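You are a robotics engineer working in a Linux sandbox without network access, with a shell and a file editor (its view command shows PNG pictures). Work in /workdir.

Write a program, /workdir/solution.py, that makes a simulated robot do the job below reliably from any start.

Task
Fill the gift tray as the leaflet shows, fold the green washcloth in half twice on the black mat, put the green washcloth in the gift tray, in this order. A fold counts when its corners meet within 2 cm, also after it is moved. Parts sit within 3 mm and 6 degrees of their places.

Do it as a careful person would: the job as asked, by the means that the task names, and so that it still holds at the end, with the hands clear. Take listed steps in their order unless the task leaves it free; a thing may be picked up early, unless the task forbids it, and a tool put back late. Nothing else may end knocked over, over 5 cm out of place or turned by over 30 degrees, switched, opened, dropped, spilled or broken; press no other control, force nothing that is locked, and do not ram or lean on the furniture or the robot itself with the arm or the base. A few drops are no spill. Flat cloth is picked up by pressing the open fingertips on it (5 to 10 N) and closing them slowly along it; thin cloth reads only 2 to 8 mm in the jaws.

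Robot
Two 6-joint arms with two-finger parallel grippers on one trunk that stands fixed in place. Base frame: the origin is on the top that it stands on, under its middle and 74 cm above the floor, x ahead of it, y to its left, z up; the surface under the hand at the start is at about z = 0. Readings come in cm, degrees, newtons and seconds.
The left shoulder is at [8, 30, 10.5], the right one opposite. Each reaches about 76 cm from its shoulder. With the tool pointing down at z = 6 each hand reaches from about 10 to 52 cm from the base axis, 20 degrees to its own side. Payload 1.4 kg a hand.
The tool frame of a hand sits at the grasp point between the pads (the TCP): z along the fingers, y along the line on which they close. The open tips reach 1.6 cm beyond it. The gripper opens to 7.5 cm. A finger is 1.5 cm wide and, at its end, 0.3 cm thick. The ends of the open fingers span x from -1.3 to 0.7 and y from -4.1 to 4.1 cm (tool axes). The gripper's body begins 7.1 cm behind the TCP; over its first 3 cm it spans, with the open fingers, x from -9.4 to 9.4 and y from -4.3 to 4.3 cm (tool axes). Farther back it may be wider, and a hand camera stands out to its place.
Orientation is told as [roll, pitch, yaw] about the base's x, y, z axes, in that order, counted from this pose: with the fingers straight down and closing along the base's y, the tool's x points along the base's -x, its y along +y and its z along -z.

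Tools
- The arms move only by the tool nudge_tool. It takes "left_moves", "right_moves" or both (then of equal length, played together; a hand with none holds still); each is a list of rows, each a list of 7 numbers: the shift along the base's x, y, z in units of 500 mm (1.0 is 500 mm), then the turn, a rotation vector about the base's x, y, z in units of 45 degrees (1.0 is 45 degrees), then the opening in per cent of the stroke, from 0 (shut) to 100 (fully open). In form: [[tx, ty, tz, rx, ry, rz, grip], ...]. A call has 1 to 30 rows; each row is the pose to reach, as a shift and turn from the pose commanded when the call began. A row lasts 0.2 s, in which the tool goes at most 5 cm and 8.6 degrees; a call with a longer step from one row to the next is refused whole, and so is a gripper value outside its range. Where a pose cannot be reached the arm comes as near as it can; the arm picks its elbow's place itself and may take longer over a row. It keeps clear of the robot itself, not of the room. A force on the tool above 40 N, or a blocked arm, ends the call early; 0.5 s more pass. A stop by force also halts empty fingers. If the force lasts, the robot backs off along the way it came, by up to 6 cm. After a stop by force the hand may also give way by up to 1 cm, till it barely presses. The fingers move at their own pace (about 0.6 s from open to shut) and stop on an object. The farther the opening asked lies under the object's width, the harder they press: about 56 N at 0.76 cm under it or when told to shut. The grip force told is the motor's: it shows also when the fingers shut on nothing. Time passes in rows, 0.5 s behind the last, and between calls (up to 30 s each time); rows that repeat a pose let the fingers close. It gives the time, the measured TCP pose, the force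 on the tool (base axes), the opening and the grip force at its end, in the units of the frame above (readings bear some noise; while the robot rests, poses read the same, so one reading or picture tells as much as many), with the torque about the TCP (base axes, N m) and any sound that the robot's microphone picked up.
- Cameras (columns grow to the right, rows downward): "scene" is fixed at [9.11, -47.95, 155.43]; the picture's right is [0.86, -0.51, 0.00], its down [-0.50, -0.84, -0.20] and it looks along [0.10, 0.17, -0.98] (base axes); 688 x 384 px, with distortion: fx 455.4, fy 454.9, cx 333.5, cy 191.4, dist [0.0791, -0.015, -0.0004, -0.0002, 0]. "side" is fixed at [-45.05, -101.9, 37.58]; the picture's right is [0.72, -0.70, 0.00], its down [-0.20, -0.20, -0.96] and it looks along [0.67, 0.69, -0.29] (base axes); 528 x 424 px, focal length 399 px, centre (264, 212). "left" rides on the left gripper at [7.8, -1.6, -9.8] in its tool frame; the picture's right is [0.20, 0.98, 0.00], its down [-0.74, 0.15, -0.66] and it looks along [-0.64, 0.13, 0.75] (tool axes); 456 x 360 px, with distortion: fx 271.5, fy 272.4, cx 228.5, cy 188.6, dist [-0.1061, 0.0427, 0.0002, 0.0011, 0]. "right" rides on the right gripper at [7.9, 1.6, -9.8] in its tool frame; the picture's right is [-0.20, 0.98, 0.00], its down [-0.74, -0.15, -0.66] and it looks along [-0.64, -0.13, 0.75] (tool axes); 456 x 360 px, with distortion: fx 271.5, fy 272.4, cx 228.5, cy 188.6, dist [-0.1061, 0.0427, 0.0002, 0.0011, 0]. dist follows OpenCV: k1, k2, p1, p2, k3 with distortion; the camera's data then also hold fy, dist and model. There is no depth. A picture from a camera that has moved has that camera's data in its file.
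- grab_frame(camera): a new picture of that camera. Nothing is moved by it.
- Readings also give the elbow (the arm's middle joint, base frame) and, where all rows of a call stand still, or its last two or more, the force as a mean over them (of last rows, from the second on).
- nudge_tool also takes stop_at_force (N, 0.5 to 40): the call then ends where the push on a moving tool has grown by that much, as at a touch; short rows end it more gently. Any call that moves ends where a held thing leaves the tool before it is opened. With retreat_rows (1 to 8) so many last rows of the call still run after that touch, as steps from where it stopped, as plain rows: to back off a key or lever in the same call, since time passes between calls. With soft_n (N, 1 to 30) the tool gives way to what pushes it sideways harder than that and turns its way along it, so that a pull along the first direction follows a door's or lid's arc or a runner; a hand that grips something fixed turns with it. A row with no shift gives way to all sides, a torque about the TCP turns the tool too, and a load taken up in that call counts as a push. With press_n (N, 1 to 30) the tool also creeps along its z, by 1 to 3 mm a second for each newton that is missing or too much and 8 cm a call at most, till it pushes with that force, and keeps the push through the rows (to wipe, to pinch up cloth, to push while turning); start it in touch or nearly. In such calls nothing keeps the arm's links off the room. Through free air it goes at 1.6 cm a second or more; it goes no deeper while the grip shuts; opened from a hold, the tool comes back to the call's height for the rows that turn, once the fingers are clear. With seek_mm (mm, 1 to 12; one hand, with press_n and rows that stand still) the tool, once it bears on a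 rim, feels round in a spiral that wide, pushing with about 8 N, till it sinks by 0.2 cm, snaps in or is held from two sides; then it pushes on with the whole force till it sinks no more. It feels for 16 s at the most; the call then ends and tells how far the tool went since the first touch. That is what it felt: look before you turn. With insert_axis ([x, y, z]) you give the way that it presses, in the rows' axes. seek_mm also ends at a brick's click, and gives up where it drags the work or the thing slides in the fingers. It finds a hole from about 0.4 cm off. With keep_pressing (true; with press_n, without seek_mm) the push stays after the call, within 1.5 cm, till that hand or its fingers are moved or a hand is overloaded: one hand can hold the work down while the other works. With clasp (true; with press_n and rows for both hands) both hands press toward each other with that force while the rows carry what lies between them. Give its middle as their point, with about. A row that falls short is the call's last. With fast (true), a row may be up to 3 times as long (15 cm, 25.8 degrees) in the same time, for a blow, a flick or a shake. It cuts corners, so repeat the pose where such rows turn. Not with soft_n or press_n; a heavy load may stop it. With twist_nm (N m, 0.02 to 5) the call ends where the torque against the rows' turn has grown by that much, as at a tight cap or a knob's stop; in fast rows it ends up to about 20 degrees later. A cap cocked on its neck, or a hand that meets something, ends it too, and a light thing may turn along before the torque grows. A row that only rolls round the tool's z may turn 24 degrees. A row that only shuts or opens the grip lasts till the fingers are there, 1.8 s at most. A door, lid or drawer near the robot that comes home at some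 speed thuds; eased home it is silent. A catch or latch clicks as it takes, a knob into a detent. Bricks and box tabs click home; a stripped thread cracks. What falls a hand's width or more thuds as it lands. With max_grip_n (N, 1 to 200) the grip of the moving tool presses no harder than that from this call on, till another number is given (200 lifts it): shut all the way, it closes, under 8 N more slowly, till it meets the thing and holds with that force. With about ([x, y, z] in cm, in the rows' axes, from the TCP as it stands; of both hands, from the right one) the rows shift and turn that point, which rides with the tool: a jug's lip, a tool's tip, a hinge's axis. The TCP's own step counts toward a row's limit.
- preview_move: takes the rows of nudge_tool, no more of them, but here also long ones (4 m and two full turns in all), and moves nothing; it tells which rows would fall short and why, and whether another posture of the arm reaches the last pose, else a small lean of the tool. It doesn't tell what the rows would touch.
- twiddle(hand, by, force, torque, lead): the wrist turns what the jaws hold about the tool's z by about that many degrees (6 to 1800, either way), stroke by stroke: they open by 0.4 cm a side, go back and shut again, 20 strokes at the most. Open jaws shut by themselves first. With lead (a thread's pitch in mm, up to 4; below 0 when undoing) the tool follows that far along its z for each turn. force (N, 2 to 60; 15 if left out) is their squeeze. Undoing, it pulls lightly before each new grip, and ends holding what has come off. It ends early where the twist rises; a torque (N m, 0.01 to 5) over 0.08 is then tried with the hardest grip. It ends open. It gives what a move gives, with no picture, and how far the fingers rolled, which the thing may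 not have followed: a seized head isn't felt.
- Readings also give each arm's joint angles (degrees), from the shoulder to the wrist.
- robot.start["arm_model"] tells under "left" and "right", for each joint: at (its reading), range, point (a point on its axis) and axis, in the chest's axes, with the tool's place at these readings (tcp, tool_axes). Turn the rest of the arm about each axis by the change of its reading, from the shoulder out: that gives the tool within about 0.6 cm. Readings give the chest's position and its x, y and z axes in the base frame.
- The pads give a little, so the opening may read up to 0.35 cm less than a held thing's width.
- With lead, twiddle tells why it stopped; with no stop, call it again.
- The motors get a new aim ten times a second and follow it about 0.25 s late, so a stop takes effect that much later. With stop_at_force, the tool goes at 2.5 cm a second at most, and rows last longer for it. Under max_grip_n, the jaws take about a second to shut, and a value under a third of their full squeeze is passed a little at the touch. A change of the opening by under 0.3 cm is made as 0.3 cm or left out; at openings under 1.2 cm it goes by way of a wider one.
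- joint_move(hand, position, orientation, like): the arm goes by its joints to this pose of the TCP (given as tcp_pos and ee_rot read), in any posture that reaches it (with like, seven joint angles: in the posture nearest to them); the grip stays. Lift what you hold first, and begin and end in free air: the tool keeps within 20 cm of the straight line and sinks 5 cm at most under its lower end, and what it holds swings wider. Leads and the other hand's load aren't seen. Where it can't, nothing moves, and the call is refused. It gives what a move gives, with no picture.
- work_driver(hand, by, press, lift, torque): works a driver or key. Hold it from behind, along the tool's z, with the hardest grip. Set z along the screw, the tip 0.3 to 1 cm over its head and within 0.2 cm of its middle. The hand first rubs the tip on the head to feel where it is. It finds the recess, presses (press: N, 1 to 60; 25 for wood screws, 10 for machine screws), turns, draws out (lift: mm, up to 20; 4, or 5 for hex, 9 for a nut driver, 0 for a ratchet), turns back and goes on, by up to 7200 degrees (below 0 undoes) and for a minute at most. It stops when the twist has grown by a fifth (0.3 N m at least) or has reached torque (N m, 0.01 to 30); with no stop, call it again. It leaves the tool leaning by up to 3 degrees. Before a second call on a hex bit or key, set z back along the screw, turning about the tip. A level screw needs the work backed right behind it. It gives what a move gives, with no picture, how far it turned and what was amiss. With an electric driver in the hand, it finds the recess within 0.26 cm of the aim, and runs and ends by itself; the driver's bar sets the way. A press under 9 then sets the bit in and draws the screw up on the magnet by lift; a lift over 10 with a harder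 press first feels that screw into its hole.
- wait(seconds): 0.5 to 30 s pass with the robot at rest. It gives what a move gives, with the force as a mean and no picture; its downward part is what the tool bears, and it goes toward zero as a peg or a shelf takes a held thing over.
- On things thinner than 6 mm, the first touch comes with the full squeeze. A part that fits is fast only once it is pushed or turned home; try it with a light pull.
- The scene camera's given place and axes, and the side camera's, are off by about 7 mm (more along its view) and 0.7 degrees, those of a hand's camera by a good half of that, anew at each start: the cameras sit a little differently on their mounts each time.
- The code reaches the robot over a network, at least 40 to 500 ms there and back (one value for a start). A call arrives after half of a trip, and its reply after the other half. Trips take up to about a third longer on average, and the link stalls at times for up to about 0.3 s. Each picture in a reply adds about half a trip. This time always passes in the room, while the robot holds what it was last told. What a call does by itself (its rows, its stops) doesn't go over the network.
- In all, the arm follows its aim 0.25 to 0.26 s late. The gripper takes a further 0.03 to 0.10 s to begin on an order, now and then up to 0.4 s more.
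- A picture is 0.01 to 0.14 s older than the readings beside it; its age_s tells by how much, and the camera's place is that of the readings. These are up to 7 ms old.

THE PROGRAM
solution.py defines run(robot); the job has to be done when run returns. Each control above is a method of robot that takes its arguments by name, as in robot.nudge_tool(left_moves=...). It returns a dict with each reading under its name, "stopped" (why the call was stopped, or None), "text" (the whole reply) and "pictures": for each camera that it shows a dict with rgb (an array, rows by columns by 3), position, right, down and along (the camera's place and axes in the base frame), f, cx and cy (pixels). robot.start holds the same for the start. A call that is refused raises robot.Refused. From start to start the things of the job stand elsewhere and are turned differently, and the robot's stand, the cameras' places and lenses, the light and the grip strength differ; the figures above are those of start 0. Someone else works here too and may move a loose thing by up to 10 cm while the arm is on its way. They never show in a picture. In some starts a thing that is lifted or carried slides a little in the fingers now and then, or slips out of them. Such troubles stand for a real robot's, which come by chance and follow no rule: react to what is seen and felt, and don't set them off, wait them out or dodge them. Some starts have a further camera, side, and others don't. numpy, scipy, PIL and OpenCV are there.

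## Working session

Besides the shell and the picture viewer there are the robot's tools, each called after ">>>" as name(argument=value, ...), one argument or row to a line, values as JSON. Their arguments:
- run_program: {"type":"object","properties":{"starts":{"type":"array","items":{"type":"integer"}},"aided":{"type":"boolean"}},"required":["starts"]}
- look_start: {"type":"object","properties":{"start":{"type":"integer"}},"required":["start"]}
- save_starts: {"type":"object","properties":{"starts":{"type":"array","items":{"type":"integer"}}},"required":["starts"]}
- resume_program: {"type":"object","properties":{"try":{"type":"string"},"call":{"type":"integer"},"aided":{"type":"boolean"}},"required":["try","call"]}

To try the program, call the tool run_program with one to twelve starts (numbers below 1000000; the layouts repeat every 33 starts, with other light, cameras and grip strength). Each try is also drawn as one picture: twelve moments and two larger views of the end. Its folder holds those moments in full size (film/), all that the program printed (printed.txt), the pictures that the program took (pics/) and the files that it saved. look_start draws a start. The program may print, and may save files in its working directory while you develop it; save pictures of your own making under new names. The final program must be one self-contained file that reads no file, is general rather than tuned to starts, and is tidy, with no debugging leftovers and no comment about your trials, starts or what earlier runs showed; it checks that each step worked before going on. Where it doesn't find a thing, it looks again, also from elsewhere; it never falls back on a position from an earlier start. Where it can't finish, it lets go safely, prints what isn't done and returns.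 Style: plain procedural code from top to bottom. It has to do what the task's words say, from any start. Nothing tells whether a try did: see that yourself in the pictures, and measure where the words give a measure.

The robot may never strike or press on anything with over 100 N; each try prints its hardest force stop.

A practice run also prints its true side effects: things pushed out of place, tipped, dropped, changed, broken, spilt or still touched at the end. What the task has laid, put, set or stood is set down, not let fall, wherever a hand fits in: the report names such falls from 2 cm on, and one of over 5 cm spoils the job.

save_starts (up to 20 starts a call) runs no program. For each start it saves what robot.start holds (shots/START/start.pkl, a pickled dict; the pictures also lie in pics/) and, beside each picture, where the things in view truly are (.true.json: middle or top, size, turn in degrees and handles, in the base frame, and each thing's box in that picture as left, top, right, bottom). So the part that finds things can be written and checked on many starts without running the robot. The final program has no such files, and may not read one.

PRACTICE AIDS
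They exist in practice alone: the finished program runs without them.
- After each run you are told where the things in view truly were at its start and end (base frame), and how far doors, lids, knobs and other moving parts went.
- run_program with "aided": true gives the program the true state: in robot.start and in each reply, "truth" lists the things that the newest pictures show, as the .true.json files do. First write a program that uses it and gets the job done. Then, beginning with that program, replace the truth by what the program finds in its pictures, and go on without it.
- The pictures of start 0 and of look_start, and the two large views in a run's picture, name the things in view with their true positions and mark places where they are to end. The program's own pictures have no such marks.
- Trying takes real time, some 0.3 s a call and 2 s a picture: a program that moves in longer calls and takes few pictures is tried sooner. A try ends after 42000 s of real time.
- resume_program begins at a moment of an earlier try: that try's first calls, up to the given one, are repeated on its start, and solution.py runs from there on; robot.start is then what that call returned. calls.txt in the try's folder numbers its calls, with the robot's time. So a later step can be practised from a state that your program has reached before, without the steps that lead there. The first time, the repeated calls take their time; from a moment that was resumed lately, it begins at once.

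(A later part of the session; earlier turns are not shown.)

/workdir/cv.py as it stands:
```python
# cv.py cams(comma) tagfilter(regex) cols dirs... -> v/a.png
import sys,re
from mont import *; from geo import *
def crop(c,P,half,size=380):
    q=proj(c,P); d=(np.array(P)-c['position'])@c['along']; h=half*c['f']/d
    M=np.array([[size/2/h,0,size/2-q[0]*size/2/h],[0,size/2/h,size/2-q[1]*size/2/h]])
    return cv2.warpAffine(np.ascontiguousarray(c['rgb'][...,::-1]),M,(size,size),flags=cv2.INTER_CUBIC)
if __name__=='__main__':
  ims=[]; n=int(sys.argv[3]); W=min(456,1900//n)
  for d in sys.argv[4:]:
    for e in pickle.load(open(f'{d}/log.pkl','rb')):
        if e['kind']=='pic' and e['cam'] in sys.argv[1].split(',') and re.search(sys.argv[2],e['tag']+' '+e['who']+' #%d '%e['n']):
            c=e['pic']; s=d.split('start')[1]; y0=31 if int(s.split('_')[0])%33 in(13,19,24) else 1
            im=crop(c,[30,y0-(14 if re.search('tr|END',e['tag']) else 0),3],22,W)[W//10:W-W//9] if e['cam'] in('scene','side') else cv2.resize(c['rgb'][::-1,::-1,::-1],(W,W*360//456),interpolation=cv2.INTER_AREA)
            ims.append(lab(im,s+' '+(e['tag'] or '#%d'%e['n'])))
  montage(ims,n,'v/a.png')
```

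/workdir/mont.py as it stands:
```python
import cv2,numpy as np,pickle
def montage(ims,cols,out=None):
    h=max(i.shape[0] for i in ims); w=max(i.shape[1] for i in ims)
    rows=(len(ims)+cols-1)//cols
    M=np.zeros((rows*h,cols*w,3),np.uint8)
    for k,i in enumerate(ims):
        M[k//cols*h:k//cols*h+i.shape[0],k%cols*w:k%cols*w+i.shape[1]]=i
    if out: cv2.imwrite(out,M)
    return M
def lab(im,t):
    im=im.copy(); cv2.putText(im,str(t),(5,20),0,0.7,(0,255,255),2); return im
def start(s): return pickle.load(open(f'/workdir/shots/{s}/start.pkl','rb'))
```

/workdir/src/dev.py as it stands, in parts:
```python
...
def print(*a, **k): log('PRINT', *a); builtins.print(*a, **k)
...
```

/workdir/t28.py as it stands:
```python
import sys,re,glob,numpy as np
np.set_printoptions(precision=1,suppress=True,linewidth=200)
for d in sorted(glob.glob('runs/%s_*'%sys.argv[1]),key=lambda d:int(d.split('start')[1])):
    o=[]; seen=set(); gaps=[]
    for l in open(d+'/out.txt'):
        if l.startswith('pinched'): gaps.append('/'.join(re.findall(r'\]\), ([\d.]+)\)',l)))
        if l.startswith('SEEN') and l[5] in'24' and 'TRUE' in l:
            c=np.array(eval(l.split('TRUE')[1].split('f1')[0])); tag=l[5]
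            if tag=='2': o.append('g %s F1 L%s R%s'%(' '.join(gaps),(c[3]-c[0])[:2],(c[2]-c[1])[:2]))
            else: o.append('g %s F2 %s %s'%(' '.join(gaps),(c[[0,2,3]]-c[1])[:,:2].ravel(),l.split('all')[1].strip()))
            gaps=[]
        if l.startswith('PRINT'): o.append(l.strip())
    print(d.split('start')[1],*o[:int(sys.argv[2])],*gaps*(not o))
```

```bash
cd /workdir && for s in 0 2 4 5 8; do echo == $s; grep -n -B3 -A1 -i 'force' runs/013_start$s/out.txt | grep -v '^.*pic ' | cut -c1-330 | head -14; done
```

```text
== 0
122-#95 t=143.4 1r 4s  | r [18.85, -9.11, 4.4] [25.3, -5.6, -2.9] F[-0.1, -0.8, 1.8] g5.17  
123-#96 t=145.0 5r 17s {'press_n': 7, 'insert_axis': [0, 0, -1], 'max_grip_n': 200} | r [18.82, -9.12, 3.65] [25.4, -5.4, -3.0] F[0.6, -1.4, 9.1] g5.17  
124-touch [-0.    0.07  0.3 ]
125:#97 t=146.4 11r 15s {'press_n': 7, 'insert_axis': [0, 0, -1]} | r [18.96, -9.15, 3.55] [29.9, -4.8, -4.3] F[0.7, -0.8, -0.6] g3.3 stopped in row 5 (right hand): the force on the tool passed its limit at 40 N (the readings are from after the stop); the commanded pose is now the measured one stops so far: 1, the hardest at 40 
126-#98 t=148.4 5r 24s {'press_n': 7, 'insert_axis': [0, 0, -1]} | r [19.22, -7.98, 3.43] [31.4, -5.2, -4.5] F[1.2, -5.8, 11.8] g0.86  stops so far: 1, the hardest at 40 N
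== 2
102-#81 t=124.3 1r 5s  | r [20.88, -10.62, 3.97] [24.6, -3.3, 0.6] F[0.1, 0.3, 1.4] g5.21  
103-#82 t=126.0 5r 15s {'press_n': 7, 'insert_axis': [0, 0, -1], 'max_grip_n': 200} | r [21.14, -10.48, 3.21] [25.1, -3.7, 0.4] F[0.9, -0.7, 5.9] g5.21  
104-touch [0.26 0.23 0.32]
105:#83 t=127.5 11r 17s {'press_n': 7, 'insert_axis': [0, 0, -1]} | r [21.24, -10.33, 3.03] [31.6, -2.9, -0.9] F[-0.3, -0.3, 0.2] g3.39 stopped in row 5 (right hand): the force on the tool passed its limit at 40 N (the readings are from after the stop); the commanded pose is now the measured one stops so far: 1, the hardest at 4
106-#84 t=129.8 6r 37s {'press_n': 7, 'insert_axis': [0, 0, -1]} | r [21.69, -8.88, 2.9] [34.0, -3.7, -1.1] F[0.7, -6.4, 10.3] g0.98  stops so far: 1, the hardest at 40 N
== 4
79-#63 t=128.2 1r 6s  | r [18.59, -11.28, 4.5] [28.1, -6.1, -0.9] F[-0.5, 0.8, 4.0] g4.81  
80-#64 t=130.1 5r 13s {'press_n': 7, 'insert_axis': [0, 0, -1], 'max_grip_n': 200} | r [18.47, -11.24, 3.66] [28.2, -6.0, -0.8] F[-0.2, -2.8, 9.7] g4.81  
81-touch [-0.07  0.05  0.33]
82:#65 t=131.8 10r 24s {'press_n': 7, 'insert_axis': [0, 0, -1]} | r [18.58, -11.37, 3.5] [32.6, -5.4, -2.1] F[-0.1, -0.5, 0.4] g3.35 stopped in row 4 (right hand): the force on the tool passed its limit at 40 N (the readings are from after the stop); the commanded pose is now the measured one stops so far: 1, the hardest at 40 
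83-#66 t=134.2 6r 34s {'press_n': 7, 'insert_axis': [0, 0, -1]} | r [18.74, -10.26, 3.24] [33.8, -5.7, -2.4] F[-1.8, -7.5, 12.2] g0.85  stops so far: 1, the hardest at 40 N
--
119-#93 t=181.8 1r 6s  | r [19.02, -10.26, 4.3] [26.3, -6.1, -1.0] F[4.3, -0.4, 1.5] g4.16  stops so far: 1, the hardest at 40 N
120-#94 t=183.7 5r 18s {'press_n': 7, 'insert_axis': [0, 0, -1], 'max_grip_n': 200} | r [18.99, -10.26, 3.45] [26.3, -6.0, -1.0] F[2.0, -1.1, 8.6] g4.16  stops so far: 1, the hardest at 40 N
121-touch [-0.09  0.07  0.31]
122:#95 t=185.6 8r 19s {'press_n': 7, 'insert_axis': [0, 0, -1]} | r [19.19, -10.57, 3.29] [35.0, -5.3, -3.1] F[-1.1, -0.7, -0.1] g2.3 stopped in row 5 (right hand): the force on the tool passed its limit at 40 N (the readings are from after the stop); the commanded pose is now the measured one stops so far: 2, the hardest at 40
123-#96 t=191.6 2r 69s {'press_n': 7, 'insert_axis': [0, 0, -1]} | r [19.25, -10.17, 2.74] [35.3, -5.3, -3.2] F[-0.9, -6.3, 10.4] g0.38  stops so far: 2, the hardest at 40 N
== 5
139-#108 t=165.7 1r 6s  | r [18.45, -12.29, 3.39] [16.7, -3.1, -1.3] F[-0.5, 0.9, 1.6] g4.7  
140-#109 t=167.3 5r 16s {'press_n': 7, 'insert_axis': [0, 0, -1], 'max_grip_n': 200} | r [18.41, -12.23, 2.49] [17.1, -3.3, -1.4] F[2.6, 0.2, 9.7] g4.7  
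141-touch [ 0.11 -0.    0.25]
142:#110 t=169.0 9r 18s {'press_n': 7, 'insert_axis': [0, 0, -1]} | r [18.4, -12.25, 2.18] [23.5, -2.5, -2.2] F[-0.6, -0.8, 1.0] g2.18 stopped in row 6 (right hand): the force on the tool passed its limit at 40 N (the readings are from after the stop); the commanded pose is now the measured one stops so far: 1, the hardest at 40
143-#111 t=174.8 2r 59s {'press_n': 7, 'insert_axis': [0, 0, -1]} | r [18.62, -11.76, 1.88] [24.1, -3.0, -2.4] F[1.0, -3.5, 10.1] g0.32  stops so far: 1, the hardest at 40 N
== 8
101-#79 t=131.3 1r 4s  | r [17.73, -9.3, 3.97] [24.3, -7.4, -1.3] F[0.7, 1.4, 3.6] g4.19  
102-#80 t=133.0 5r 17s {'press_n': 7, 'insert_axis': [0, 0, -1], 'max_grip_n': 200} | r [17.6, -9.24, 3.17] [24.4, -7.4, -1.1] F[0.6, -2.5, 8.5] g4.19  
103-touch [-0.06  0.05  0.32]
104:#81 t=134.3 8r 20s {'press_n': 7, 'insert_axis': [0, 0, -1]} | r [17.73, -9.05, 3.05] [29.1, -7.4, -2.2] F[-0.6, -0.3, 1.7] g2.7 stopped in row 4 (right hand): the force on the tool passed its limit at 40 N (the readings are from after the stop); the commanded pose is now the measured one stops so far: 1, the hardest at 40 N
105-#82 t=136.3 4r 39s {'press_n': 7, 'insert_axis': [0, 0, -1]} | r [17.68, -8.28, 2.9] [30.2, -6.8, -2.1] F[-2.2, -6.8, 11.4] g0.87  stops so far: 1, the hardest at 40 N
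```

```bash
cd /workdir && for s in 13 24 19; do echo == $s; grep -v '^#' runs/013_start$s/out.txt | cut -c1-260 | head -24; done
```

```text
== 13
SEEN 1 [15.01 45.53 15.64 17.4  44.05 17.68 43.43 45.89] [28.14 28.41 28.22 28.42] TRUE [[14.9, 45.6, 0.6], [15.6, 17.5, 0.6], [44.0, 17.7, 0.6], [43.3, 45.8, 0.6]] f1 28.4 28.4 all 40.3
hover left lean 18 18 True off -0.05 open 4.30 reg 1.00 45
hover right lean 42 18 False off inf open 4.05 reg 0.11 9
SEEN 1 [15.02 45.69 15.63 17.31 43.95 17.34 43.45 45.49] [28.38 28.32 28.16 28.43] TRUE [[15.0, 45.6, 0.6], [15.6, 17.5, 0.6], [43.9, 17.4, 0.6], [43.3, 45.5, 0.6]] f1 28.3 28.3 all 40.4
hover left lean 18 18 True off -0.05 open 4.30 reg 1.00 46
hover right lean 39 18 False off inf open 4.15 reg 0.10 8
SEEN 1 [14.91 45.69 15.67 17.39 43.99 17.29 43.47 45.48] [28.31 28.32 28.19 28.56] TRUE [[15.0, 45.6, 0.6], [15.6, 17.5, 0.6], [43.9, 17.3, 0.6], [43.3, 45.4, 0.6]] f1 28.3 28.3 all 40.4
hover left lean 18 18 True off -0.05 open 4.30 reg 1.00 45
hover right lean 39 18 False off inf open 4.10 reg 0.04 3
SEEN 1 [15.11 45.69 15.61 17.43 43.79 16.89 43.37 44.99] [28.27 28.19 28.1  28.27] TRUE [[15.1, 45.7, 0.6], [15.6, 17.5, 0.6], [43.7, 16.9, 0.6], [43.3, 45.0, 0.6]] f1 28.2 28.1 all 40.6
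hover left lean 18 18 True off -0.15 open 4.30 reg 1.00 46
hover right lean 39 18 False off inf open 4.30 reg 0.10 8
SEEN 1 [15.11 45.7  15.61 17.43 43.75 16.74 43.42 44.85] [28.27 28.15 28.12 28.33] TRUE [[15.1, 45.7, 0.6], [15.6, 17.5, 0.6], [43.6, 16.8, 0.6], [43.4, 44.8, 0.6]] f1 28.3 28.0 all 40.6
Traceback (most recent call last):
  File "solution.py", line 1732, in run
    try: MAIN(Spy(robot))
         ~~~~^^^^^^^^^^^^
  File "solution.py", line 1770, in MAIN
    corners = second_fold(first_fold(see_cloth(on_mat(CORNER_SIGNS * CLOTH_SIZE / 2 + UP * MAT_SIZE[2]), 1)))
                          ~~~~~~~~~~^^^^^^^^^^^^^^^^^^^^^^^^^^^^^^^^^^^^^^^^^^^^^^^^^^^^^^^^^^^^^^^^^^^^^^^^
  File "solution.py", line 1625, in first_fold
    raise GiveUp('the washcloth cannot be pinched')
<run_path>.GiveUp: the washcloth cannot be pinched

== 24
SEEN 1 [14.99 44.49 16.2  16.18 44.57 17.02 43.48 45.22] [28.34 28.38 28.22 28.5 ] TRUE [[15.0, 44.4, 0.6], [16.2, 16.3, 0.6], [44.5, 17.1, 0.6], [43.4, 45.2, 0.6]] f1 28.4 28.3 all 40.2
hover left lean 18 18 True off -0.05 open 4.30 reg 1.00 46
hover right lean 36 18 True off -0.35 open 3.65 reg 1.00 82
touch [0.02 0.13 0.58] [0.08 0.33 0.59]
pinched (array([0.56, 0.28, 0.72]), 0.62) (array([0.67, 0.58, 0.73]), 0.25)
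opened 
opened 
SEEN 1 [15.09 44.53 16.93 16.21 43.81 17.58 43.37 44.92] [28.39 26.92 27.34 28.28] TRUE [[15.0, 44.4, 0.6], [16.9, 16.3, 0.6], [43.4, 17.6, 1.4], [43.2, 44.9, 0.6]] f1 28.2 26.5 all 39.0
hover left lean 18 18 True off 0.05 open 4.30 reg 1.00 47
hover right lean 42 18 True off -0.35 open 4.30 reg 0.93 76
touch [0.19 0.01 0.54] [0.05 0.08 0.6 ]
pinched (array([0.61, 0.18, 0.69]), 0.62) (array([1.06, 0.44, 0.69]), 0.28)
opened 
opened 
SEEN 1 [15.22 44.47 16.94 16.19 44.47 17.62 43.28 44.91] [28.33 27.56 27.31 28.06] TRUE [[15.2, 44.4, 0.6], [16.9, 16.3, 0.6], [44.1, 17.7, 1.3], [43.2, 44.8, 0.6]] f1 28.0 27.2 all 39.3
hover left lean 18 18 True off 0.05 open 4.30 reg 1.00 47
hover right lean 42 18 True off -0.30 open 3.65 reg 0.90 72
touch [0.14 0.2  0.51] [-0.03  0.23  0.6 ]
pinched (array([0.66, 0.13, 0.64]), 0.62) (array([0.87, 0.51, 0.66]), 0.25)
opened 
opened 
SEEN 1 [15.22 44.48 17.29 16.23 44.98 17.92 43.21 44.97] [28.32 27.73 27.11 28.  ] TRUE [[15.2, 44.4, 0.6], [17.3, 16.3, 0.6], [44.7, 17.9, 1.3], [43.0, 44.9, 0.6]] f1 27.8 27.4 all 39.7
hover left lean 18 18 True off 0.25 open 4.30 reg 1.00 48
hover right lean 39 18 True off -0.73 open 3.65 reg 0.81 63
== 19
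SEEN 1 [14.93 45.65 15.63 17.41 44.03 17.69 43.42 45.87] [28.25 28.4  28.19 28.49] TRUE [[14.9, 45.6, 0.6], [15.6, 17.5, 0.6], [44.0, 17.7, 0.6], [43.3, 45.8, 0.6]] f1 28.4 28.4 all 40.3
hover left lean 18 18 True off -0.05 open 4.30 reg 1.00 45
hover right lean 39 18 True off -0.28 open 4.05 reg 0.99 81
touch [0.07 0.26 0.46] [0.06 0.08 0.55]
pinched (array([0.66, 0.43, 0.61]), 0.37) (array([0.72, 0.33, 0.66]), 0.44)
target left True [0.6 0.2 0. ]
target right True [0.8 0.2 0. ]
landed (array([0.22, 0.08, 0.02]), 0.36) (array([-0.01,  0.12,  0.15]), 0.42)
SEEN 2 [15.77 45.51 16.31 17.65 30.16 17.11 29.18 45.44] [27.86 13.87 28.35 13.41] TRUE [[15.7, 45.6, 0.6], [16.5, 17.5, 0.6], [16.0, 18.2, 2.0], [15.5, 44.5, 2.2]] f1 1.1 0.9 all 28.1
hover left lean 3 3 True off 0.42 open 5.50 reg 0.98 63
touch [0.04 0.15 0.28]
pinched (array([0.05, 0.97, 0.6 ]), 0.66)
target left False [1.55 0.04 0.  ]
landed (array([0.03, 0.19, 0.01]), 0.61)
SEEN 4 [16.02 31.29 15.77 17.61 29.68 17.24 29.41 30.44] [13.69 13.92 13.2  13.41] TRUE [[16.1, 18.6, 3.2], [16.5, 17.5, 0.6], [15.8, 18.0, 1.1], [15.6, 17.5, 1.7]] f1 1.2 0.9 all 1.2
hover left lean 6 6 True off 0.11 open 5.20 reg 0.92 110
touch [-0.09 -0.06  0.29]
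pinched (array([-0.09, -0.55,  1.13]), 1.12)
opened 
RES v4 k0 s19 gap 1.05 spread 1.2 -> 2.0 d [-0.2  0.4  0.  -0.4 -0.1 -0.2  0.3  0.1] z [3.4 0.6 1.6 2.2]
hover left lean 6 6 True off 0.35 open 5.20 reg 0.83 104
touch [ 0.03 -0.09  0.31]
pinched (array([-0.16, -0.71,  1.09]), 1.0)
opened 
```

```bash
cd /workdir && sed -n 1,60p runs/013_start13/out.txt | cut -c1-330; python3 cv.py left,right 'hover' 4 runs/013_start13 runs/013_start24
```

```text
#1 t=3.7 12r 10s  | r [25.56, -3.21, 12.78] [0.3, -4.6, 35.4] F[0.9, 2.4, 1.4] g7.52  
#2 pic right look_from<study_tray<MAIN
#3 t=7.1 8r 8s  | r [25.61, -8.04, 13.32] [-5.9, -17.2, -2.9] F[1.4, 1.2, 1.4] g7.52  
#4 pic right look_from<study_tray<MAIN
#5 t=10.1 8r 9s  | r [28.61, -4.43, 11.16] [-3.9, -12.0, -44.0] F[-2.4, -1.3, -0.2] g7.52  
#6 pic right look_from<study_tray<MAIN
#7 t=13.2 11r 7s  | r [28.42, -30.49, 13.8] [-2.9, -5.9, -1.6] F[1.5, 0.8, 1.5] g7.52  
#8 t=16.3 12r 8s  | l [16.14, 47.41, 11.9] [0.3, 0.0, 60.3] F[3.4, 5.1, 3.0] g7.52  
#9 pic left look_from<look_down_on<find_corner
#10 t=21.2 19r 13s  | l [15.11, 20.05, 12.14] [-1.5, 4.3, -49.2] F[-3.1, 1.3, -3.0] g7.52  
#11 pic left look_from<look_down_on<find_corner
#12 t=25.2 15r 10s  | l [41.21, 19.5, 12.23] [0.9, -1.0, -17.6] F[-0.4, 0.3, 1.5] g7.52  
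#13 pic left look_from<look_down_on<find_corner
#14 t=28.4 11r 9s  | l [41.44, 45.05, 11.97] [1.3, -2.5, 22.6] F[2.0, 0.7, 0.8] g7.52  
#15 pic left look_from<look_down_on<find_corner
SEEN 1 [15.01 45.53 15.64 17.4  44.05 17.68 43.43 45.89] [28.14 28.41 28.22 28.42] TRUE [[14.9, 45.6, 0.6], [15.6, 17.5, 0.6], [44.0, 17.7, 0.6], [43.3, 45.8, 0.6]] f1 28.4 28.4 all 40.3
#16 t=33.9 21r 19s  | l [42.24, 43.8, 4.81] [8.3, -17.1, 86.9] F[2.8, 0.3, 0.4] g4.32 | r [42.36, 19.37, 2.86] [5.4, -37.6, 65.8] F[-1.7, -1.6, 0.0] g4.08  
#17 pic left hover<take_cloth<first_fold
#18 pic right hover<take_cloth<first_fold
hover left lean 18 18 True off -0.05 open 4.30 reg 1.00 45
hover right lean 42 18 False off inf open 4.05 reg 0.11 9
#19 t=39.3 21r 27s  | r [28.73, -29.31, 13.25] [-1.7, -6.6, -0.1] F[1.7, 1.0, 1.6] g4.08  
#20 t=42.1 11r 11s  | l [15.29, 44.83, 12.28] [1.7, 2.1, 58.4] F[1.2, 1.8, 0.8] g7.52  
#21 pic left look_from<look_down_on<find_corner
#22 t=46.9 19r 13s  | l [16.37, 18.03, 12.22] [0.6, 2.7, -50.4] F[0.4, 0.7, -0.6] g7.52  
#23 pic left look_from<look_down_on<find_corner
#24 t=49.8 10r 8s  | l [41.57, 18.76, 11.99] [1.0, -0.9, -17.3] F[-4.0, 1.7, -2.1] g7.52  
#25 pic left look_from<look_down_on<find_corner
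#26 t=53.0 11r 8s  | l [40.99, 44.68, 12.01] [1.7, -1.2, 22.5] F[-4.8, -2.3, -2.4] g7.52  
#27 pic left look_from<look_down_on<find_corner
SEEN 1 [15.02 45.69 15.63 17.31 43.95 17.34 43.45 45.49] [28.38 28.32 28.16 28.43] TRUE [[15.0, 45.6, 0.6], [15.6, 17.5, 0.6], [43.9, 17.4, 0.6], [43.3, 45.5, 0.6]] f1 28.3 28.3 all 40.4
#28 t=58.5 21r 20s  | l [42.4, 43.47, 4.57] [8.3, -17.5, 86.4] F[2.9, 1.4, -0.2] g4.32 | r [42.22, 18.93, 2.91] [3.4, -36.2, 66.1] F[-3.1, -5.4, -1.5] g4.08  
#29 pic left hover<take_cloth<first_fold
#30 pic right hover<take_cloth<first_fold
hover left lean 18 18 True off -0.05 open 4.30 reg 1.00 46
hover right lean 39 18 False off inf open 4.15 reg 0.10 8
#31 t=64.0 21r 24s  | r [28.56, -29.23, 13.78] [-1.7, -6.7, 0.2] F[0.8, 0.5, 1.3] g4.08  
#32 t=66.8 11r 7s  | l [15.46, 44.77, 12.44] [1.8, 2.0, 58.6] F[2.5, 5.1, 2.7] g7.52  
#33 pic left look_from<look_down_on<find_corner
#34 t=71.5 19r 11s  | l [16.15, 17.99, 12.26] [0.3, 2.5, -50.7] F[1.2, -0.6, 1.1] g7.52  
#35 pic left look_from<look_down_on<find_corner
#36 t=74.6 11r 10s  | l [41.65, 18.6, 12.12] [1.3, -0.6, -18.0] F[-3.0, 1.1, -1.8] g7.52  
#37 pic left look_from<look_down_on<find_corner
#38 t=77.5 10r 6s  | l [41.32, 44.26, 12.08] [1.7, -1.7, 21.9] F[-0.4, 0.5, 1.3] g7.52  
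#39 pic left look_from<look_down_on<find_corner
SEEN 1 [14.91 45.69 15.67 17.39 43.99 17.29 43.47 45.48] [28.31 28.32 28.19 28.56] TRUE [[15.0, 45.6, 0.6], [15.6, 17.5, 0.6], [43.9, 17.3, 0.6], [43.3, 45.4, 0.6]] f1 28.3 28.3 all 40.4
#40 t=83.2 21r 21s  | l [42.12, 43.34, 4.52] [8.5, -17.4, 86.4] F[3.1, 0.5, -0.3] g4.32 | r [42.12, 18.66, 2.85] [4.0, -36.4, 66.0] F[-3.5, -3.8, -1.3] g4.08  
#41 pic left hover<take_cloth<first_fold
#42 pic right hover<take_cloth<first_fold
hover left lean 18 18 True off -0.05 open 4.30 reg 1.00 45
hover right lean 39 18 False off inf open 4.10 reg 0.04 3
#43 t=88.6 21r 19s  | r [28.42, -29.16, 13.62] [-1.9, -6.3, 0.2] F[1.0, 0.0, 0.6] g4.08  
#44 t=91.4 11r 8s  | l [15.37, 44.78, 12.42] [1.7, 2.2, 59.0] F[0.5, 1.1, 0.2] g7.52  
#45 pic left look_from<look_down_on<find_corner
#46 t=96.2 19r 11s  | l [16.07, 18.02, 12.24] [0.6, 2.7, -50.3] F[-3.8, 3.1, -3.3] g7.52  
#47 pic left look_from<look_down_on<find_corner
#48 t=99.3 11r 8s  | l [41.77, 18.42, 12.06] [1.3, -1.3, -18.4] F[2.0, -1.3, 1.3] g7.52  
#49 pic left look_from<look_down_on<find_corner
#50 t=102.3 10r 9s  | l [41.38, 44.29, 11.93] [1.7, -1.2, 22.2] F[-8.4, -3.7, -4.5] g7.52  
#51 pic left look_from<look_down_on<find_corner
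```

View /workdir/v/a.png

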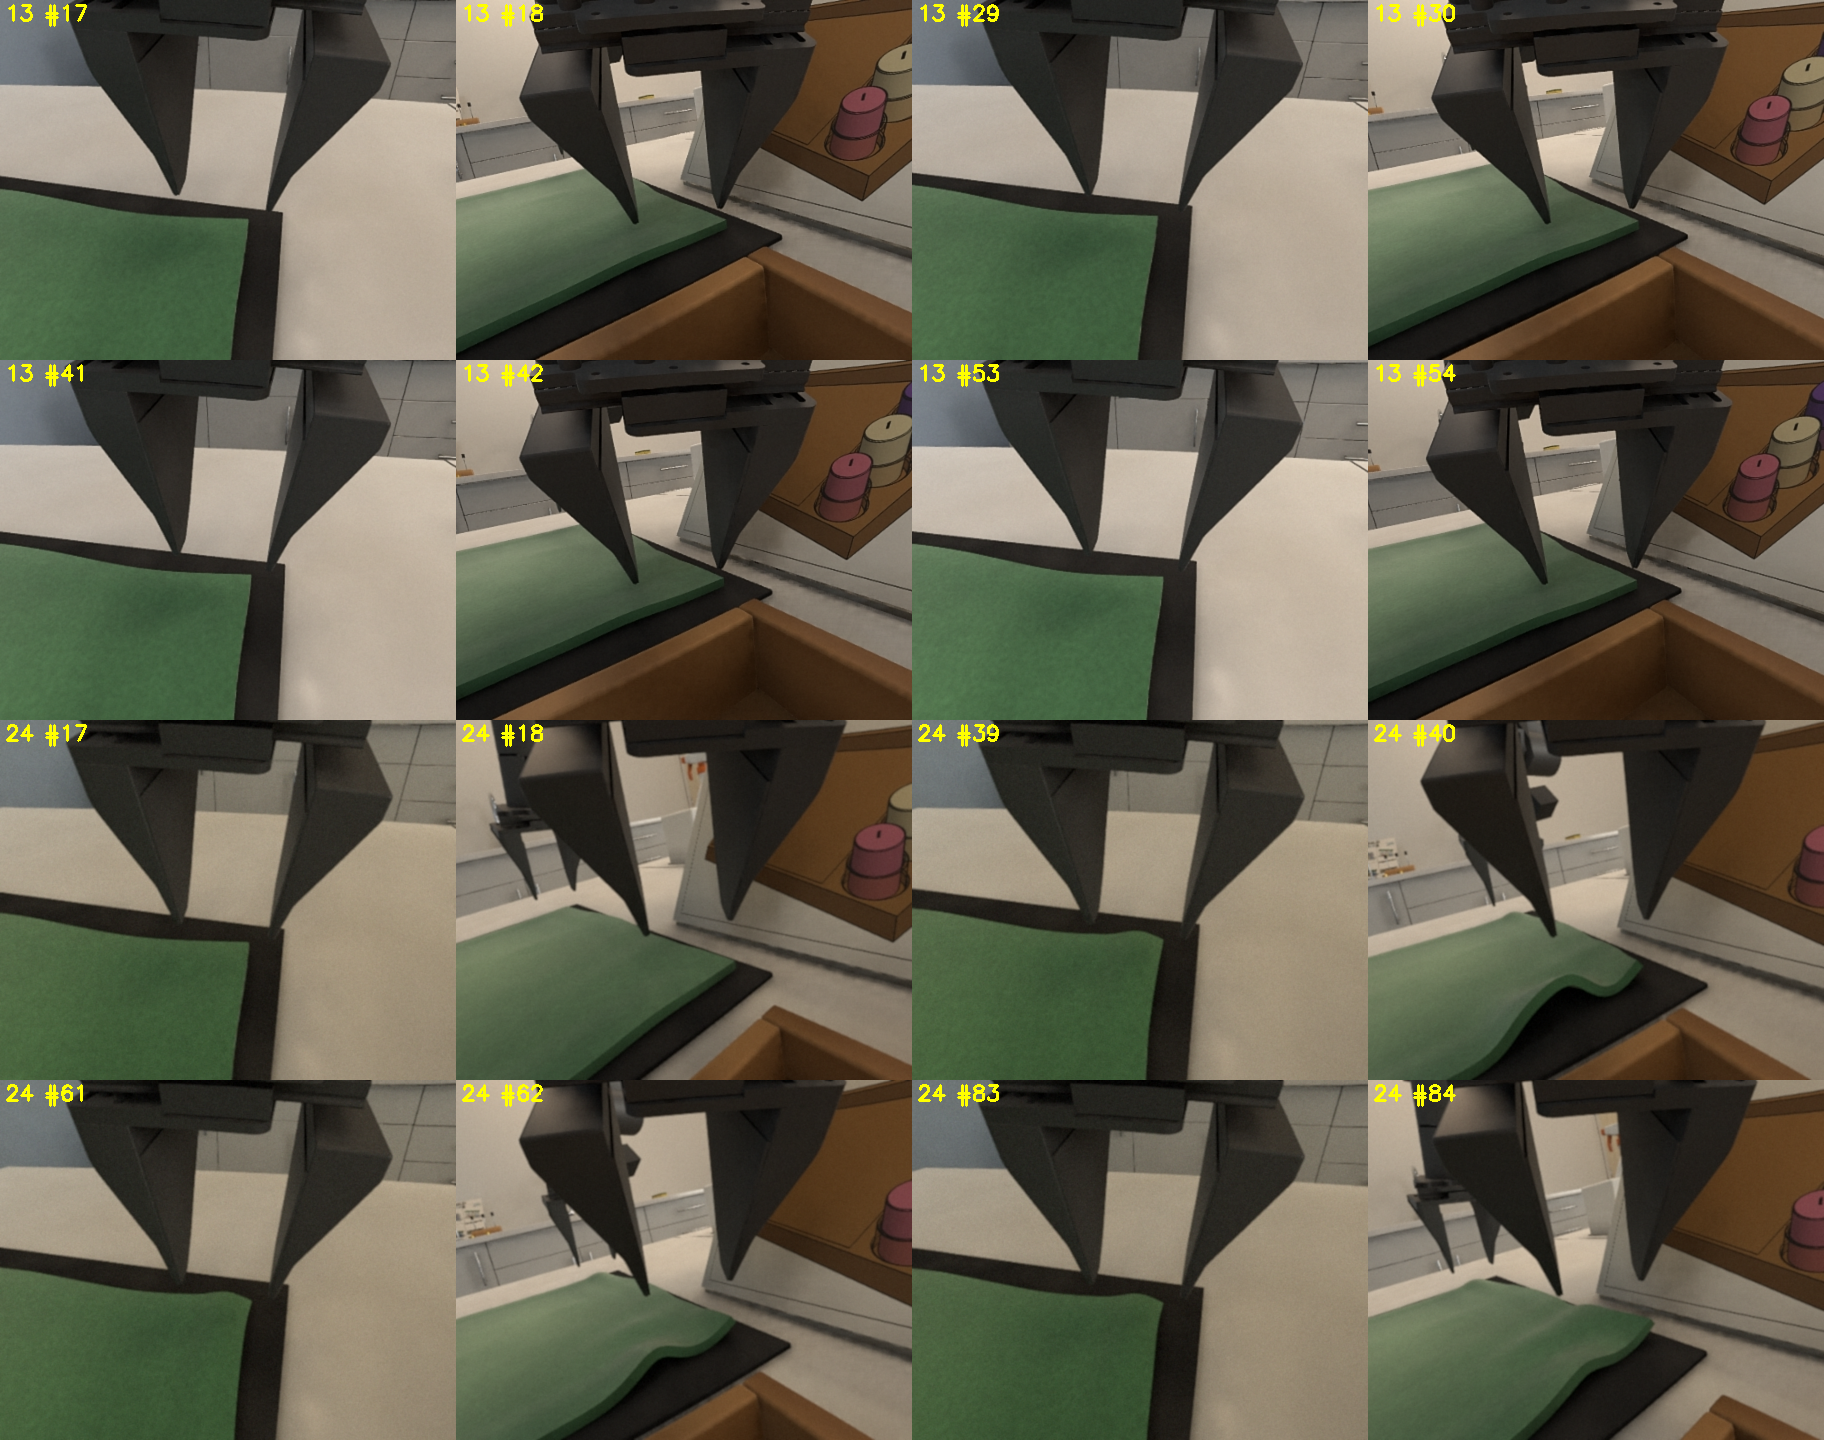

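```bash
cd /workdir && python3 t28.py 013 2; python3 t28.py 012 2; grep -h CLOTH runs/010_*/out.txt | grep -E 'CLOTH (f1|f2|fold)' | cut -c1-140 | head -30; sed -n 1,80p src/x5.py | cut -c1-220 | head -60
```

```text
0 g 0.34/0.36 F1 L[-0.1 -0.7] R[-0.1 -0.3] g 0.72 F2 [ 0.   0.4 -0.4  0.1 -0.1 -1.3] 1.7
1 g 0.55/0.37 F1 L[-0.2 -0.8] R[-0.1 -0.5] g 0.74 F2 [ 0.1  0.1 -0.4  0.  -0.3 -1.4] 1.6
2 g 0.34/0.36 F1 L[-0.1 -0.8] R[ 0.1 -0.2] g 0.73 F2 [ 0.2  0.4 -0.1  0.  -0.1 -1.1] 1.5
4 g 0.34/0.54 F1 L[-0.2 -0.7] R[ 0.  -0.3] g 0.7 F2 [-0.3  0.5 -0.2  0.  -0.6 -1. ] 1.5
5 g 0.52/0.56 F1 L[-0.1 -0.8] R[ 0.1 -0.3] g 0.7 F2 [-0.1  0.5 -0.2  0.1 -0.3 -1. ] 1.5
6 g 0.54/0.55 F1 L[-0.3 -0.8] R[-0.2 -0.4] g 0.87 F2 [-0.1  0.1 -0.5 -0.1 -0.4 -1.4] 1.5
7 g 0.35/0.53 F1 L[-0.4 -0.8] R[-0.1 -0.2] g 0.7 F2 [ 0.1  0.3 -0.5  0.2 -0.5 -1.2] 1.6
8 g 0.56/0.37 F1 L[ 0.3 -1.3] R[0.  0.1] g 0.99 F2 [-0.3  0.3 -0.3  0.1 -0.3 -1.1] 1.4
9 g 0.45/0.38 F1 L[-0.2 -0.9] R[ 0.  -0.3] g 0.7 F2 [ 0.7 -0.1 -0.1 -0.5  0.2 -0.9] 0.9
13
19 g 0.37/0.44 F1 L[-0.2 -1.1] R[-0.5  0.7] g 0.66 F2 [-0.4  1.1 -0.7  0.5 -0.9  0. ] 1.2
24 0.62/0.25 0.62/0.28 0.62/0.25 0.65/0.28
2 g 0.34/0.34 F1 L[-0.2 -0.8] R[-0.7 -0.5] g 0.84 F2 [-0.4 -0.1 -0.9 -0.4 -1.  -0.7] 1.2
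13 PRINT not done: a corner of the washcloth is not to be seen
19 g 0.54/0.31 F1 L[-0.8 -1. ] R[-1.9 -0.3] g 0.87 F2 [-1.3 -0.1 -2.  -0.4 -2.3 -0.9] 2.5
CLOTH f1 mid [[15.0, 15.6, 0.6], [15.8, -12.5, 0.6], [23.8, -12.2, 3.6], [22.9, 14.9, 3.7]] top 4.9 open 0.59 f1 8.5 8.5 all 29.3 outline [[
CLOTH f2 pinch [[16.7, 15.0, 2.0], [15.8, -12.5, 0.6], [15.8, -12.7, 1.8], [15.9, 13.4, 4.2]] top 4.2 open 0.5 f1 2.8 1.2 all 27.7 outline [
CLOTH f2 mid [[16.5, -2.2, 7.0], [15.8, -12.6, 0.6], [15.8, -12.7, 1.7], [15.7, -6.0, 8.4]] top 9.0 open 0.3 f1 4.1 1.1 all 12.2 outline [[1
CLOTH f1 mid [[15.2, 15.6, 0.6], [16.1, -12.6, 0.6], [23.9, -12.5, 3.5], [22.9, 14.9, 3.8]] top 5.0 open 0.58 f1 8.4 8.3 all 29.6 outline [[
CLOTH f2 pinch [[16.8, 15.3, 1.2], [16.1, -12.5, 0.6], [16.5, -12.6, 1.6], [16.0, 13.9, 3.9]] top 3.9 open 0.5 f1 3.1 1.1 all 27.9 outline [
CLOTH f2 mid [[16.9, -1.9, 6.9], [16.1, -12.6, 0.6], [16.5, -12.6, 1.5], [16.1, -5.4, 8.5]] top 9.0 open 0.3 f1 3.9 1.0 all 12.4 outline [[1
CLOTH f1 mid [[15.1, 15.6, 0.6], [15.9, -12.5, 0.6], [23.6, -12.0, 3.6], [23.0, 14.4, 4.0]] top 5.5 open 0.59 f1 8.7 8.3 all 29.0 outline [[
CLOTH f2 pinch [[16.9, 15.2, 1.4], [15.9, -12.5, 0.6], [17.1, -12.8, 1.2], [15.9, 13.4, 3.8]] top 3.8 open 0.49 f1 3.2 1.4 all 28.0 outline 
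CLOTH f2 mid [[17.1, -2.1, 7.0], [15.9, -12.5, 0.6], [17.1, -12.8, 1.2], [16.4, -5.7, 8.6]] top 9.2 open 0.3 f1 4.0 1.4 all 12.3 outline [[1
CLOTH f1 mid [[15.0, 14.6, 0.6], [16.8, -13.6, 0.6], [24.6, -12.3, 4.6], [22.9, 13.9, 3.6]] top 4.7 open 0.58 f1 8.5 8.9 all 28.8 outline [[
CLOTH f2 pinch [[16.9, 14.4, 1.5], [16.8, -13.5, 0.6], [17.5, -13.8, 1.8], [16.1, 13.0, 3.5]] top 3.5 open 0.5 f1 2.6 1.4 all 28.2 outline [
CLOTH f2 mid [[17.7, -3.7, 7.8], [16.8, -13.6, 0.6], [17.5, -13.8, 1.8], [16.7, -6.4, 8.7]] top 9.1 open 0.3 f1 3.0 1.4 all 12.3 outline [[1
CLOTH f1 mid [[15.1, 15.6, 0.6], [15.9, -12.6, 0.6], [23.8, -12.4, 3.5], [23.0, 14.8, 3.8]] top 5.0 open 0.59 f1 8.6 8.4 all 29.5 outline [[
CLOTH f2 pinch [[16.6, 14.9, 2.2], [15.9, -12.6, 0.6], [16.0, -12.8, 1.7], [15.6, 13.7, 4.2]] top 4.2 open 0.51 f1 2.5 1.1 all 27.7 outline 
CLOTH f2 mid [[16.5, -2.2, 7.1], [15.9, -12.6, 0.6], [16.0, -12.8, 1.6], [15.6, -5.6, 8.7]] top 9.1 open 0.3 f1 3.9 1.0 all 12.3 outline [[1
CLOTH f1 mid [[15.1, 15.6, 0.6], [15.8, -12.5, 0.6], [23.5, -12.4, 3.7], [23.0, 14.9, 3.8]] top 5.0 open 0.57 f1 8.6 8.3 all 29.4 outline [[
CLOTH f2 pinch [[16.7, 15.4, 1.1], [15.8, -12.5, 0.6], [15.7, -12.5, 1.5], [16.2, 14.2, 3.8]] top 3.8 open 0.51 f1 3.0 0.9 all 27.9 outline 
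CLOTH f2 mid [[16.1, -1.9, 7.0], [15.8, -12.5, 0.6], [15.6, -12.6, 1.5], [15.7, -5.2, 8.7]] top 9.2 open 0.3 f1 3.7 0.9 all 12.4 outline [[1
CLOTH f1 mid [[15.1, 15.6, 0.6], [15.8, -12.5, 0.6], [23.9, -12.2, 4.0], [23.0, 14.7, 3.7]] top 5.1 open 0.59 f1 8.5 8.8 all 29.4 outline [[
CLOTH f2 pinch [[16.8, 15.3, 1.1], [15.8, -12.5, 0.6], [15.4, -12.5, 1.6], [16.1, 14.2, 3.9]] top 3.9 open 0.51 f1 3.1 1.1 all 27.8 outline 
CLOTH f2 mid [[16.4, -2.0, 7.3], [15.8, -12.5, 0.6], [15.4, -12.5, 1.5], [15.6, -5.1, 9.3]] top 9.3 open 0.3 f1 3.8 1.0 all 12.5 outline [[1
CLOTH f1 mid [[15.1, 15.6, 0.6], [16.0, -12.6, 0.6], [24.0, -12.5, 3.5], [22.8, 14.7, 4.0]] top 5.2 open 0.58 f1 8.5 8.5 all 29.6 outline [[
CLOTH f2 pinch [[17.0, 15.1, 1.7], [15.8, -12.5, 0.6], [16.1, -12.7, 1.8], [16.2, 13.0, 4.5]] top 4.5 open 0.49 f1 3.6 1.3 all 27.8 outline 
CLOTH f2 mid [[17.2, -2.2, 7.4], [15.8, -12.5, 0.6], [16.1, -12.7, 1.8], [16.2, -5.4, 9.0]] top 9.2 open 0.29 f1 3.7 1.3 all 12.4 outline [[
CLOTH f1 mid [[15.1, 15.6, 0.6], [15.9, -12.6, 0.6], [25.1, -12.4, 3.0], [22.7, 14.7, 4.0]] top 5.2 open 0.6 f1 8.4 9.5 all 29.8 outline [[1
CLOTH f2 pinch [[16.7, 14.9, 2.4], [15.9, -12.5, 0.6], [18.5, -12.8, 1.2], [15.8, 12.7, 4.4]] top 4.4 open 0.49 f1 3.1 2.7 all 27.8 outline 
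CLOTH f2 mid [[17.9, -1.8, 7.0], [15.9, -12.5, 0.6], [18.5, -12.8, 1.2], [16.9, -6.2, 8.6]] top 8.8 open 0.3 f1 4.8 2.7 all 12.6 outline [[1
CLOTH f1 mid [[15.0, 15.6, 0.6], [15.9, -12.6, 0.6], [23.8, -12.4, 3.8], [22.9, 14.9, 4.0]] top 5.2 open 0.58 f1 8.6 8.5 all 29.5 outline [[
CLOTH f2 pinch [[16.7, 15.4, 1.0], [15.9, -12.6, 0.6], [15.9, -12.5, 1.7], [15.8, 14.4, 3.5]] top 3.5 open 0.51 f1 2.8 1.1 all 28.0 outline 
CLOTH f2 mid [[16.3, -2.0, 7.1], [15.9, -12.6, 0.6], [15.8, -12.6, 1.7], [15.5, -5.3, 8.7]] top 9.1 open 0.3 f1 3.8 1.1 all 12.4 outline [[1
def tip_pose(p, yaw, lean, u=None, tilt=0):
    R = tool_pose(np.zeros(3), yaw, lean)[:3, :3]
    if u is not None: R = Rotation.from_rotvec(np.cross(u, UP) * tilt, degrees=True).as_matrix() @ R
    return make_pose(np.array(p, float) - 1.4 * R[:, 2], R)
def tips(h): return apply(hand_pose(h), [0, 0, 1.4])
def pinch(spec, tag, force=7, m=1.2, dz=0, tmax=0):
    """spec: hand -> (edge point, inward, depth, yaw, lean)"""
    H = list(spec); d = spec[H[0]][2]; g = min(d + m, 7.5)
    def at(h, gap, z=0):
        E, u, d, yaw, lean = spec[h]; t = min(np.degrees(np.arcsin(min(dz / max(gap, .01), 1))), tmax); r = np.radians(t); gap = max(gap, .8)
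        return tip_pose(E * [1, 1, 0] + u * (d - gap / 2 * np.cos(r)) + UP * (z + max(gap / 2 * np.sin(r), .6 * dz - gap / 2 * np.sin(r))), yaw, lean, u, t)
    travel({h: at(h, g, 3) for h in H}, g)
    for h in H: look(h)
    follow({h: [at(h, g, 0.7)] for h in H})
    grip(H, [g] * 4, press_n=force)
    log('touch', *[tips(h) - spec[h][0] * [1, 1, 0] for h in H])
    for _ in range(4):
        g0 = max(finger_gap(h) for h in H); gs = np.r_[np.linspace(g0, 1.6, max(int((g0 - 1.6) / 0.35), 0) + 1)[1:], 0]
        rows = {h: rows_for(at(h, g0), np.array([at(h, x if x else min(g0, 1.6)) for x in gs]), gs) for h in H}
        state.opening.update({h: 0 for h in H})
        if not nudge(rows, press_n=force): break
    log('pinched', tag, *[(tips(h) - spec[h][0] * [1, 1, 0], finger_gap(h)) for h in H])
    if tag != 'f1': cloth(tag + ' pinch', H[:1])
def go(paths, **k):
    for _ in range(3):
        if not follow(paths, **k): return
        cut = min(int(np.argmin([np.linalg.norm(p[:3, 3] - hand_pose(h)[:3, 3]) for p in paths[h]])) for h in paths)
        paths = {h: paths[h][min(cut + 1, len(paths[h]) - 1):] for h in paths}
def let_go(H, g=3):
    rows = {h: rows_for(np.eye(4), make_pose(np.array([.1, .2, .3, 1, 2.5, 5, 7])[:, None] * UP, np.eye(3)), np.array([1.4, 2.2, g, g, g, g, g])) for h in H}
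    state.opening.update({h: g for h in H})
    if nudge(rows): follow({h: eased(h, [shifted(hand_pose(h), UP * 6)]) for h in H})
def arc(h, p, q, yl, height, ts):
    return list(eased(h, [tip_pose(p + (q - p) * t + UP * height * min(1, 2.5 * t, 2.5 * (1 - t)), *yl) for t in ts]))
def MAIN(robot):
    dev_setup(robot); dev_calibrate(); v = VARIANTS.index(START); X = np.array([1., 0, 0]); Y = np.array([0, 1., 0])
    d = 3.1; c = cloth('start'); ts = np.linspace(0, 1, 17)[1:]; K = dict(left=(3, 0), right=(2, 1))
    spec = {h: (c[a] - SIDE[h] * Y * 1.2, -X, d, -90 * SIDE[h], 18) for h, (a, b) in K.items()}
    pinch(spec, 'f1'); P = {h: tips(h) for h in K}
    land = lambda h, c: c[K[h][1]] * [1, 1, 0] - SIDE[h] * Y * 1.3 - Y * .3 + X * (d - 1.4) + UP * 1.3
    go({h: arc(h, P[h], land(h, c), spec[h][3:], 8, ts[:12]) for h in K}); c = cloth('f1 mid', ['left', 'right'])
    go({h: arc(h, P[h], land(h, c), spec[h][3:], 8, ts[12:]) for h in K}); log('tips', *[tips(h) - c[K[h][1]] for h in K])
    let_go(list(K))
    travel({'left': tool_pose([22, 12, 13], -50, 12), 'right': tool_pose([22, -20, 13], 50, 12)}, OPEN); c = cloth('F1', ['left', 'right', 'scene'])
    travel({'right': tool_pose([30, -36, 13], 0, 5)}); h = 'left'
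    off, d = 6, 4
    end = lambda c, a, b: (c[a] + c[b]) / 2 * [1, 1, 0] + X * off
    pinch({h: (end(c, 0, 3), -Y, d, 0, 3)}, 'f2', m=1.5, dz=0.5, tmax=10); p = tips(h); land = lambda c: end(c, 1, 2) + Y * (d - 1.5) - X * .3 + UP * 2
    go({h: arc(h, p, land(c), (0, 4), 9, ts[:12])}); c = cloth('f2 mid', ['left'])
    go({h: arc(h, p, land(c), (0, 4), 9, ts[12:])}); log('tips', tips(h) - end(c, 1, 2))
    let_go([h])
    travel({'left': tool_pose([30, 36, 13], 0, 5)}); travel({'right': tool_pose([24, -9, 13], 45, 5)}, OPEN); c = cloth('F2', ['right', 'scene']); h = 'right'
    off, d, H, tmax, tmid, rel = [(4, 4.5, 5, 25, 15, 'rev'), (4, 4.5, 7, 25, 15, 'rev'), (4, 4.5, 9, 25, 15, 'lift'), (6.5, 4.5, 5, 25, 15, 'rev'), (6.5, 4.5, 7, 25, 15, 'lift'), (6.5, 4.5, 14.5, 25, -35, 'rev'),
        (2.5, 4.5, 7, 25, 15, 'rev'), (4, 3.8, 7, 32, 15, 'rev'), (4, 4.5, 14.5, 25, 10, 'rev'), ('c', 4.8, 7, 30, 15, 'rev'), ('c', 4.8, 19.5, 30, -30, 'rev'), (5.2, 5.2, 6, 25, 15, 'rev')][v]
    corner = np.r_[c[:, :2].min(0) * .7 + c[:, :2].mean(0) * .3, 0]; bay = apply(flat_pose(known('tray')), BAY_CENTRE); lean = 5
    if off == 'c': E, u, yaw, L, goal = corner, unit(X + Y), -45, 19.5 - d, bay + [-7.5, -7.5, 0]
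    else: E, u, yaw, L, goal = corner + X * off, Y, 0, 14.3 - d, bay + [-8 + off, -7.2, 0]
    pinch({h: (E, u, d, yaw, lean)}, 'tr', 7, 1.5, 1.25, tmax); p = tips(h); q = goal + u * (d - .5) + UP * 1.3
    if H > 10:
        A = np.radians(np.arange(15, 91, 15)); bow = lambda a: np.array([np.cos(a), np.sin(a)]) * (0.5 + 0.5 / (np.cos(a) + np.sin(a)))
```

```bash
cd /workdir && cat > t29.py <<'E'
import sys,re,glob,numpy as np
np.set_printoptions(precision=1,suppress=True,linewidth=200)
for d in sorted(glob.glob('runs/%s_*'%sys.argv[1]),key=lambda d:int(d.split('start')[1])):
    o=[]
    for l in open(d+'/out.txt'):
        if l.startswith('pinched'): o.append('g'+'/'.join(re.findall(r'\]\), ([\d.]+)\)',l)))
        m=re.match(r'CLOTH (F1|F2|END|f2 pinch|\w+) (\[\[.*?\]\])',l)
        if m:
            c=np.array(eval(m[2]))
            if m[1]=='F1': o.append('F1 L%s R%s'%((c[3]-c[0])[:2],(c[2]-c[1])[:2]))
            elif m[1]=='f2 pinch': o.append('P%s'%((c[3]-c[0])[:]))
            elif m[1]!='start': o.append('%s %s %s'%(m[1],(c[[0,2,3]]-c[1])[:,:2].ravel(),l.split('all')[1].split()[0]))
    print(d.split('start')[1],*o)
E
python3 t29.py 010; python3 cv.py left 'second_fold|fold_over' 4 runs/013_start0 runs/013_start9
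```

```text
0 g0.64/0.55 F1 L[ 0.2 -0.7] R[ 0.2 -0.4] g0.79 P[-0.8 -1.6  2.2] F2 [ 0.4  0.4 -0.1 -0.3  0.  -0.4] 2.7 g1.09 END [-0.9  3.4 -0.3  0.1 -0.4  1. ] 4.9 PAT [-0.8  3.2 -0.2  0.1 -0.2  1. ] 4.3
1 g0.69/0.37 F1 L[ 0.2 -0.6] R[ 0.5 -0.3] g0.83 P[-0.8 -1.4  2.7] F2 [ 0.5  0.5  0.3  0.   0.2 -0.4] 2.8 g0.87 END [-1.1 -0.5 -0.6 -0.8 -0.6 -1.5] 2.7 PAT [-1.2 -0.6 -0.6 -0.8 -0.6 -1.5] 2.7
2 g0.67/0.36 F1 L[ 0.1 -0.6] R[ 0.  -0.4] g0.84 P[-0.5 -1.2  2.7] F2 [ 0.1  0.4 -0.3 -0.2  0.  -0.5] 2.4 g1.04 END [-0.4  1.3 -0.3 -0.3 -0.1 -0.3] 2.8 PAT [-0.4  1.3 -0.3 -0.3 -0.1 -0.3] 2.8
4 g0.34/0.56 F1 L[ 0.1 -0.4] R[-0.3 -0.2] g0.76 P[-0.7 -1.1  2.8] F2 [ 0.   0.6 -0.5  0.  -0.3 -0.6] 2.8 g1.06 END [-0.5  2.4 -0.6 -0.1 -0.6 -0.4] 5.2 PAT [-0.7  2.  -0.6  0.5 -0.6  0.7] 2.1
5 g0.59/0.58 F1 L[ 0.3 -0.8] R[ 0.4 -0.3] g0.7 P[-0.8 -2.1  2.8] F2 [ 0.4  0.3  0.2 -0.3  0.1 -0.4] 2.5 g1.04 END [-0.1  0.2  0.4 -0.9  0.1 -1.1] 2.2 PAT [-0.2  0.2  0.3 -0.9  0.1 -1. ] 2.2
6 g0.35/0.23 F1 L[-0.1 -1.1] R[ 2.9 -0.6] g0.86 P[-0.9 -2.2  2. ] F2 [ 1.5  0.   2.6 -0.4  1.1 -0.3] 3.2 g1.1 END [ 0.   1.7  2.2 -0.8  0.3  1. ] 3.7 PAT [ 0.2  1.7  2.1 -0.9  0.5  0.8] 3.6
7 g0.35/0.35 F1 L[ 0.2 -0.5] R[ 0.1 -0.2] g0.8 P[-0.9 -1.   2.5] F2 [ 0.   0.9 -0.1  0.  -0.3 -0.1] 2.8 g1.12 END [-0.7  0.6 -0.5 -0.2 -0.2 -0.4] 2.7 PAT [-0.8  0.6 -0.5 -0.2 -0.3 -0.4] 2.5
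8 g0.53/0.53 F1 L[ 0.3 -0.6] R[-0.1 -0.2] g0.78 P[-0.8 -1.3  2.2] F2 [-0.1  0.5 -0.2  0.  -0.2 -0.5] 2.6 g0.71 END [ 0.  -0.6  0.  -0.5  0.  -1.3] 2.8 PAT [-0.1 -0.6 -0.1 -0.5 -0.1 -1.3] 2.8
9 g0.35/0.57 F1 L[ 0.3 -0.5] R[-0.3  0. ] g0.88 P[-0.4 -0.9  2.2] F2 [ 0.2  0.7 -0.4  0.1  0.  -0.6] 2.4 g0.85 END [-0.8  0.5 -0.7 -0.8 -0.2 -1.2] 2.9 PAT [-0.8  0.5 -0.7 -0.8 -0.2 -1.2] 2.7
10 g0.31/0.25 F1 L[ 0.4 -1.2] R[ 1.4 -0.6] g0.81 P[-1.  -1.8  2.4] F2 [ 0.9  0.   1.2 -0.3  0.7 -0.7] 2.9 g0.9 END [ 0.  -0.1  0.8 -0.8  0.4 -0.8] 2.4 PAT [-0.1 -0.2  0.8 -0.8  0.2 -0.9] 2.3
11 g0.56/0.52 F1 L[ 0.3 -0.9] R[ 0.9 -0.3] g0.84 P[-0.8 -1.4  2. ] F2 [ 0.7 -0.2  0.5 -0.2  0.3 -0.7] 2.3 g0.78 END [ -2.4 -19.1  -2.7 -19.9  -2.6 -20.1] 20.3 PAT [ -2.6 -19.1  -2.8 -19.8  -2.6 -20.1] 20.3
12 g0.59/0.36 F1 L[-0.5 -0.7] R[ 0.2 -0.3] g0.79 P[-1.  -1.2  2. ] F2 [ 0.5 -0.2 -0.1 -0.3 -0.2 -0.8] 2.6 g3.09 END [  4.  -13.7   4.1 -13.6   3.9 -14.4] 15.1 PAT [  3.9 -13.7   4.  -13.6   3.8 -14.4] 15.1
```

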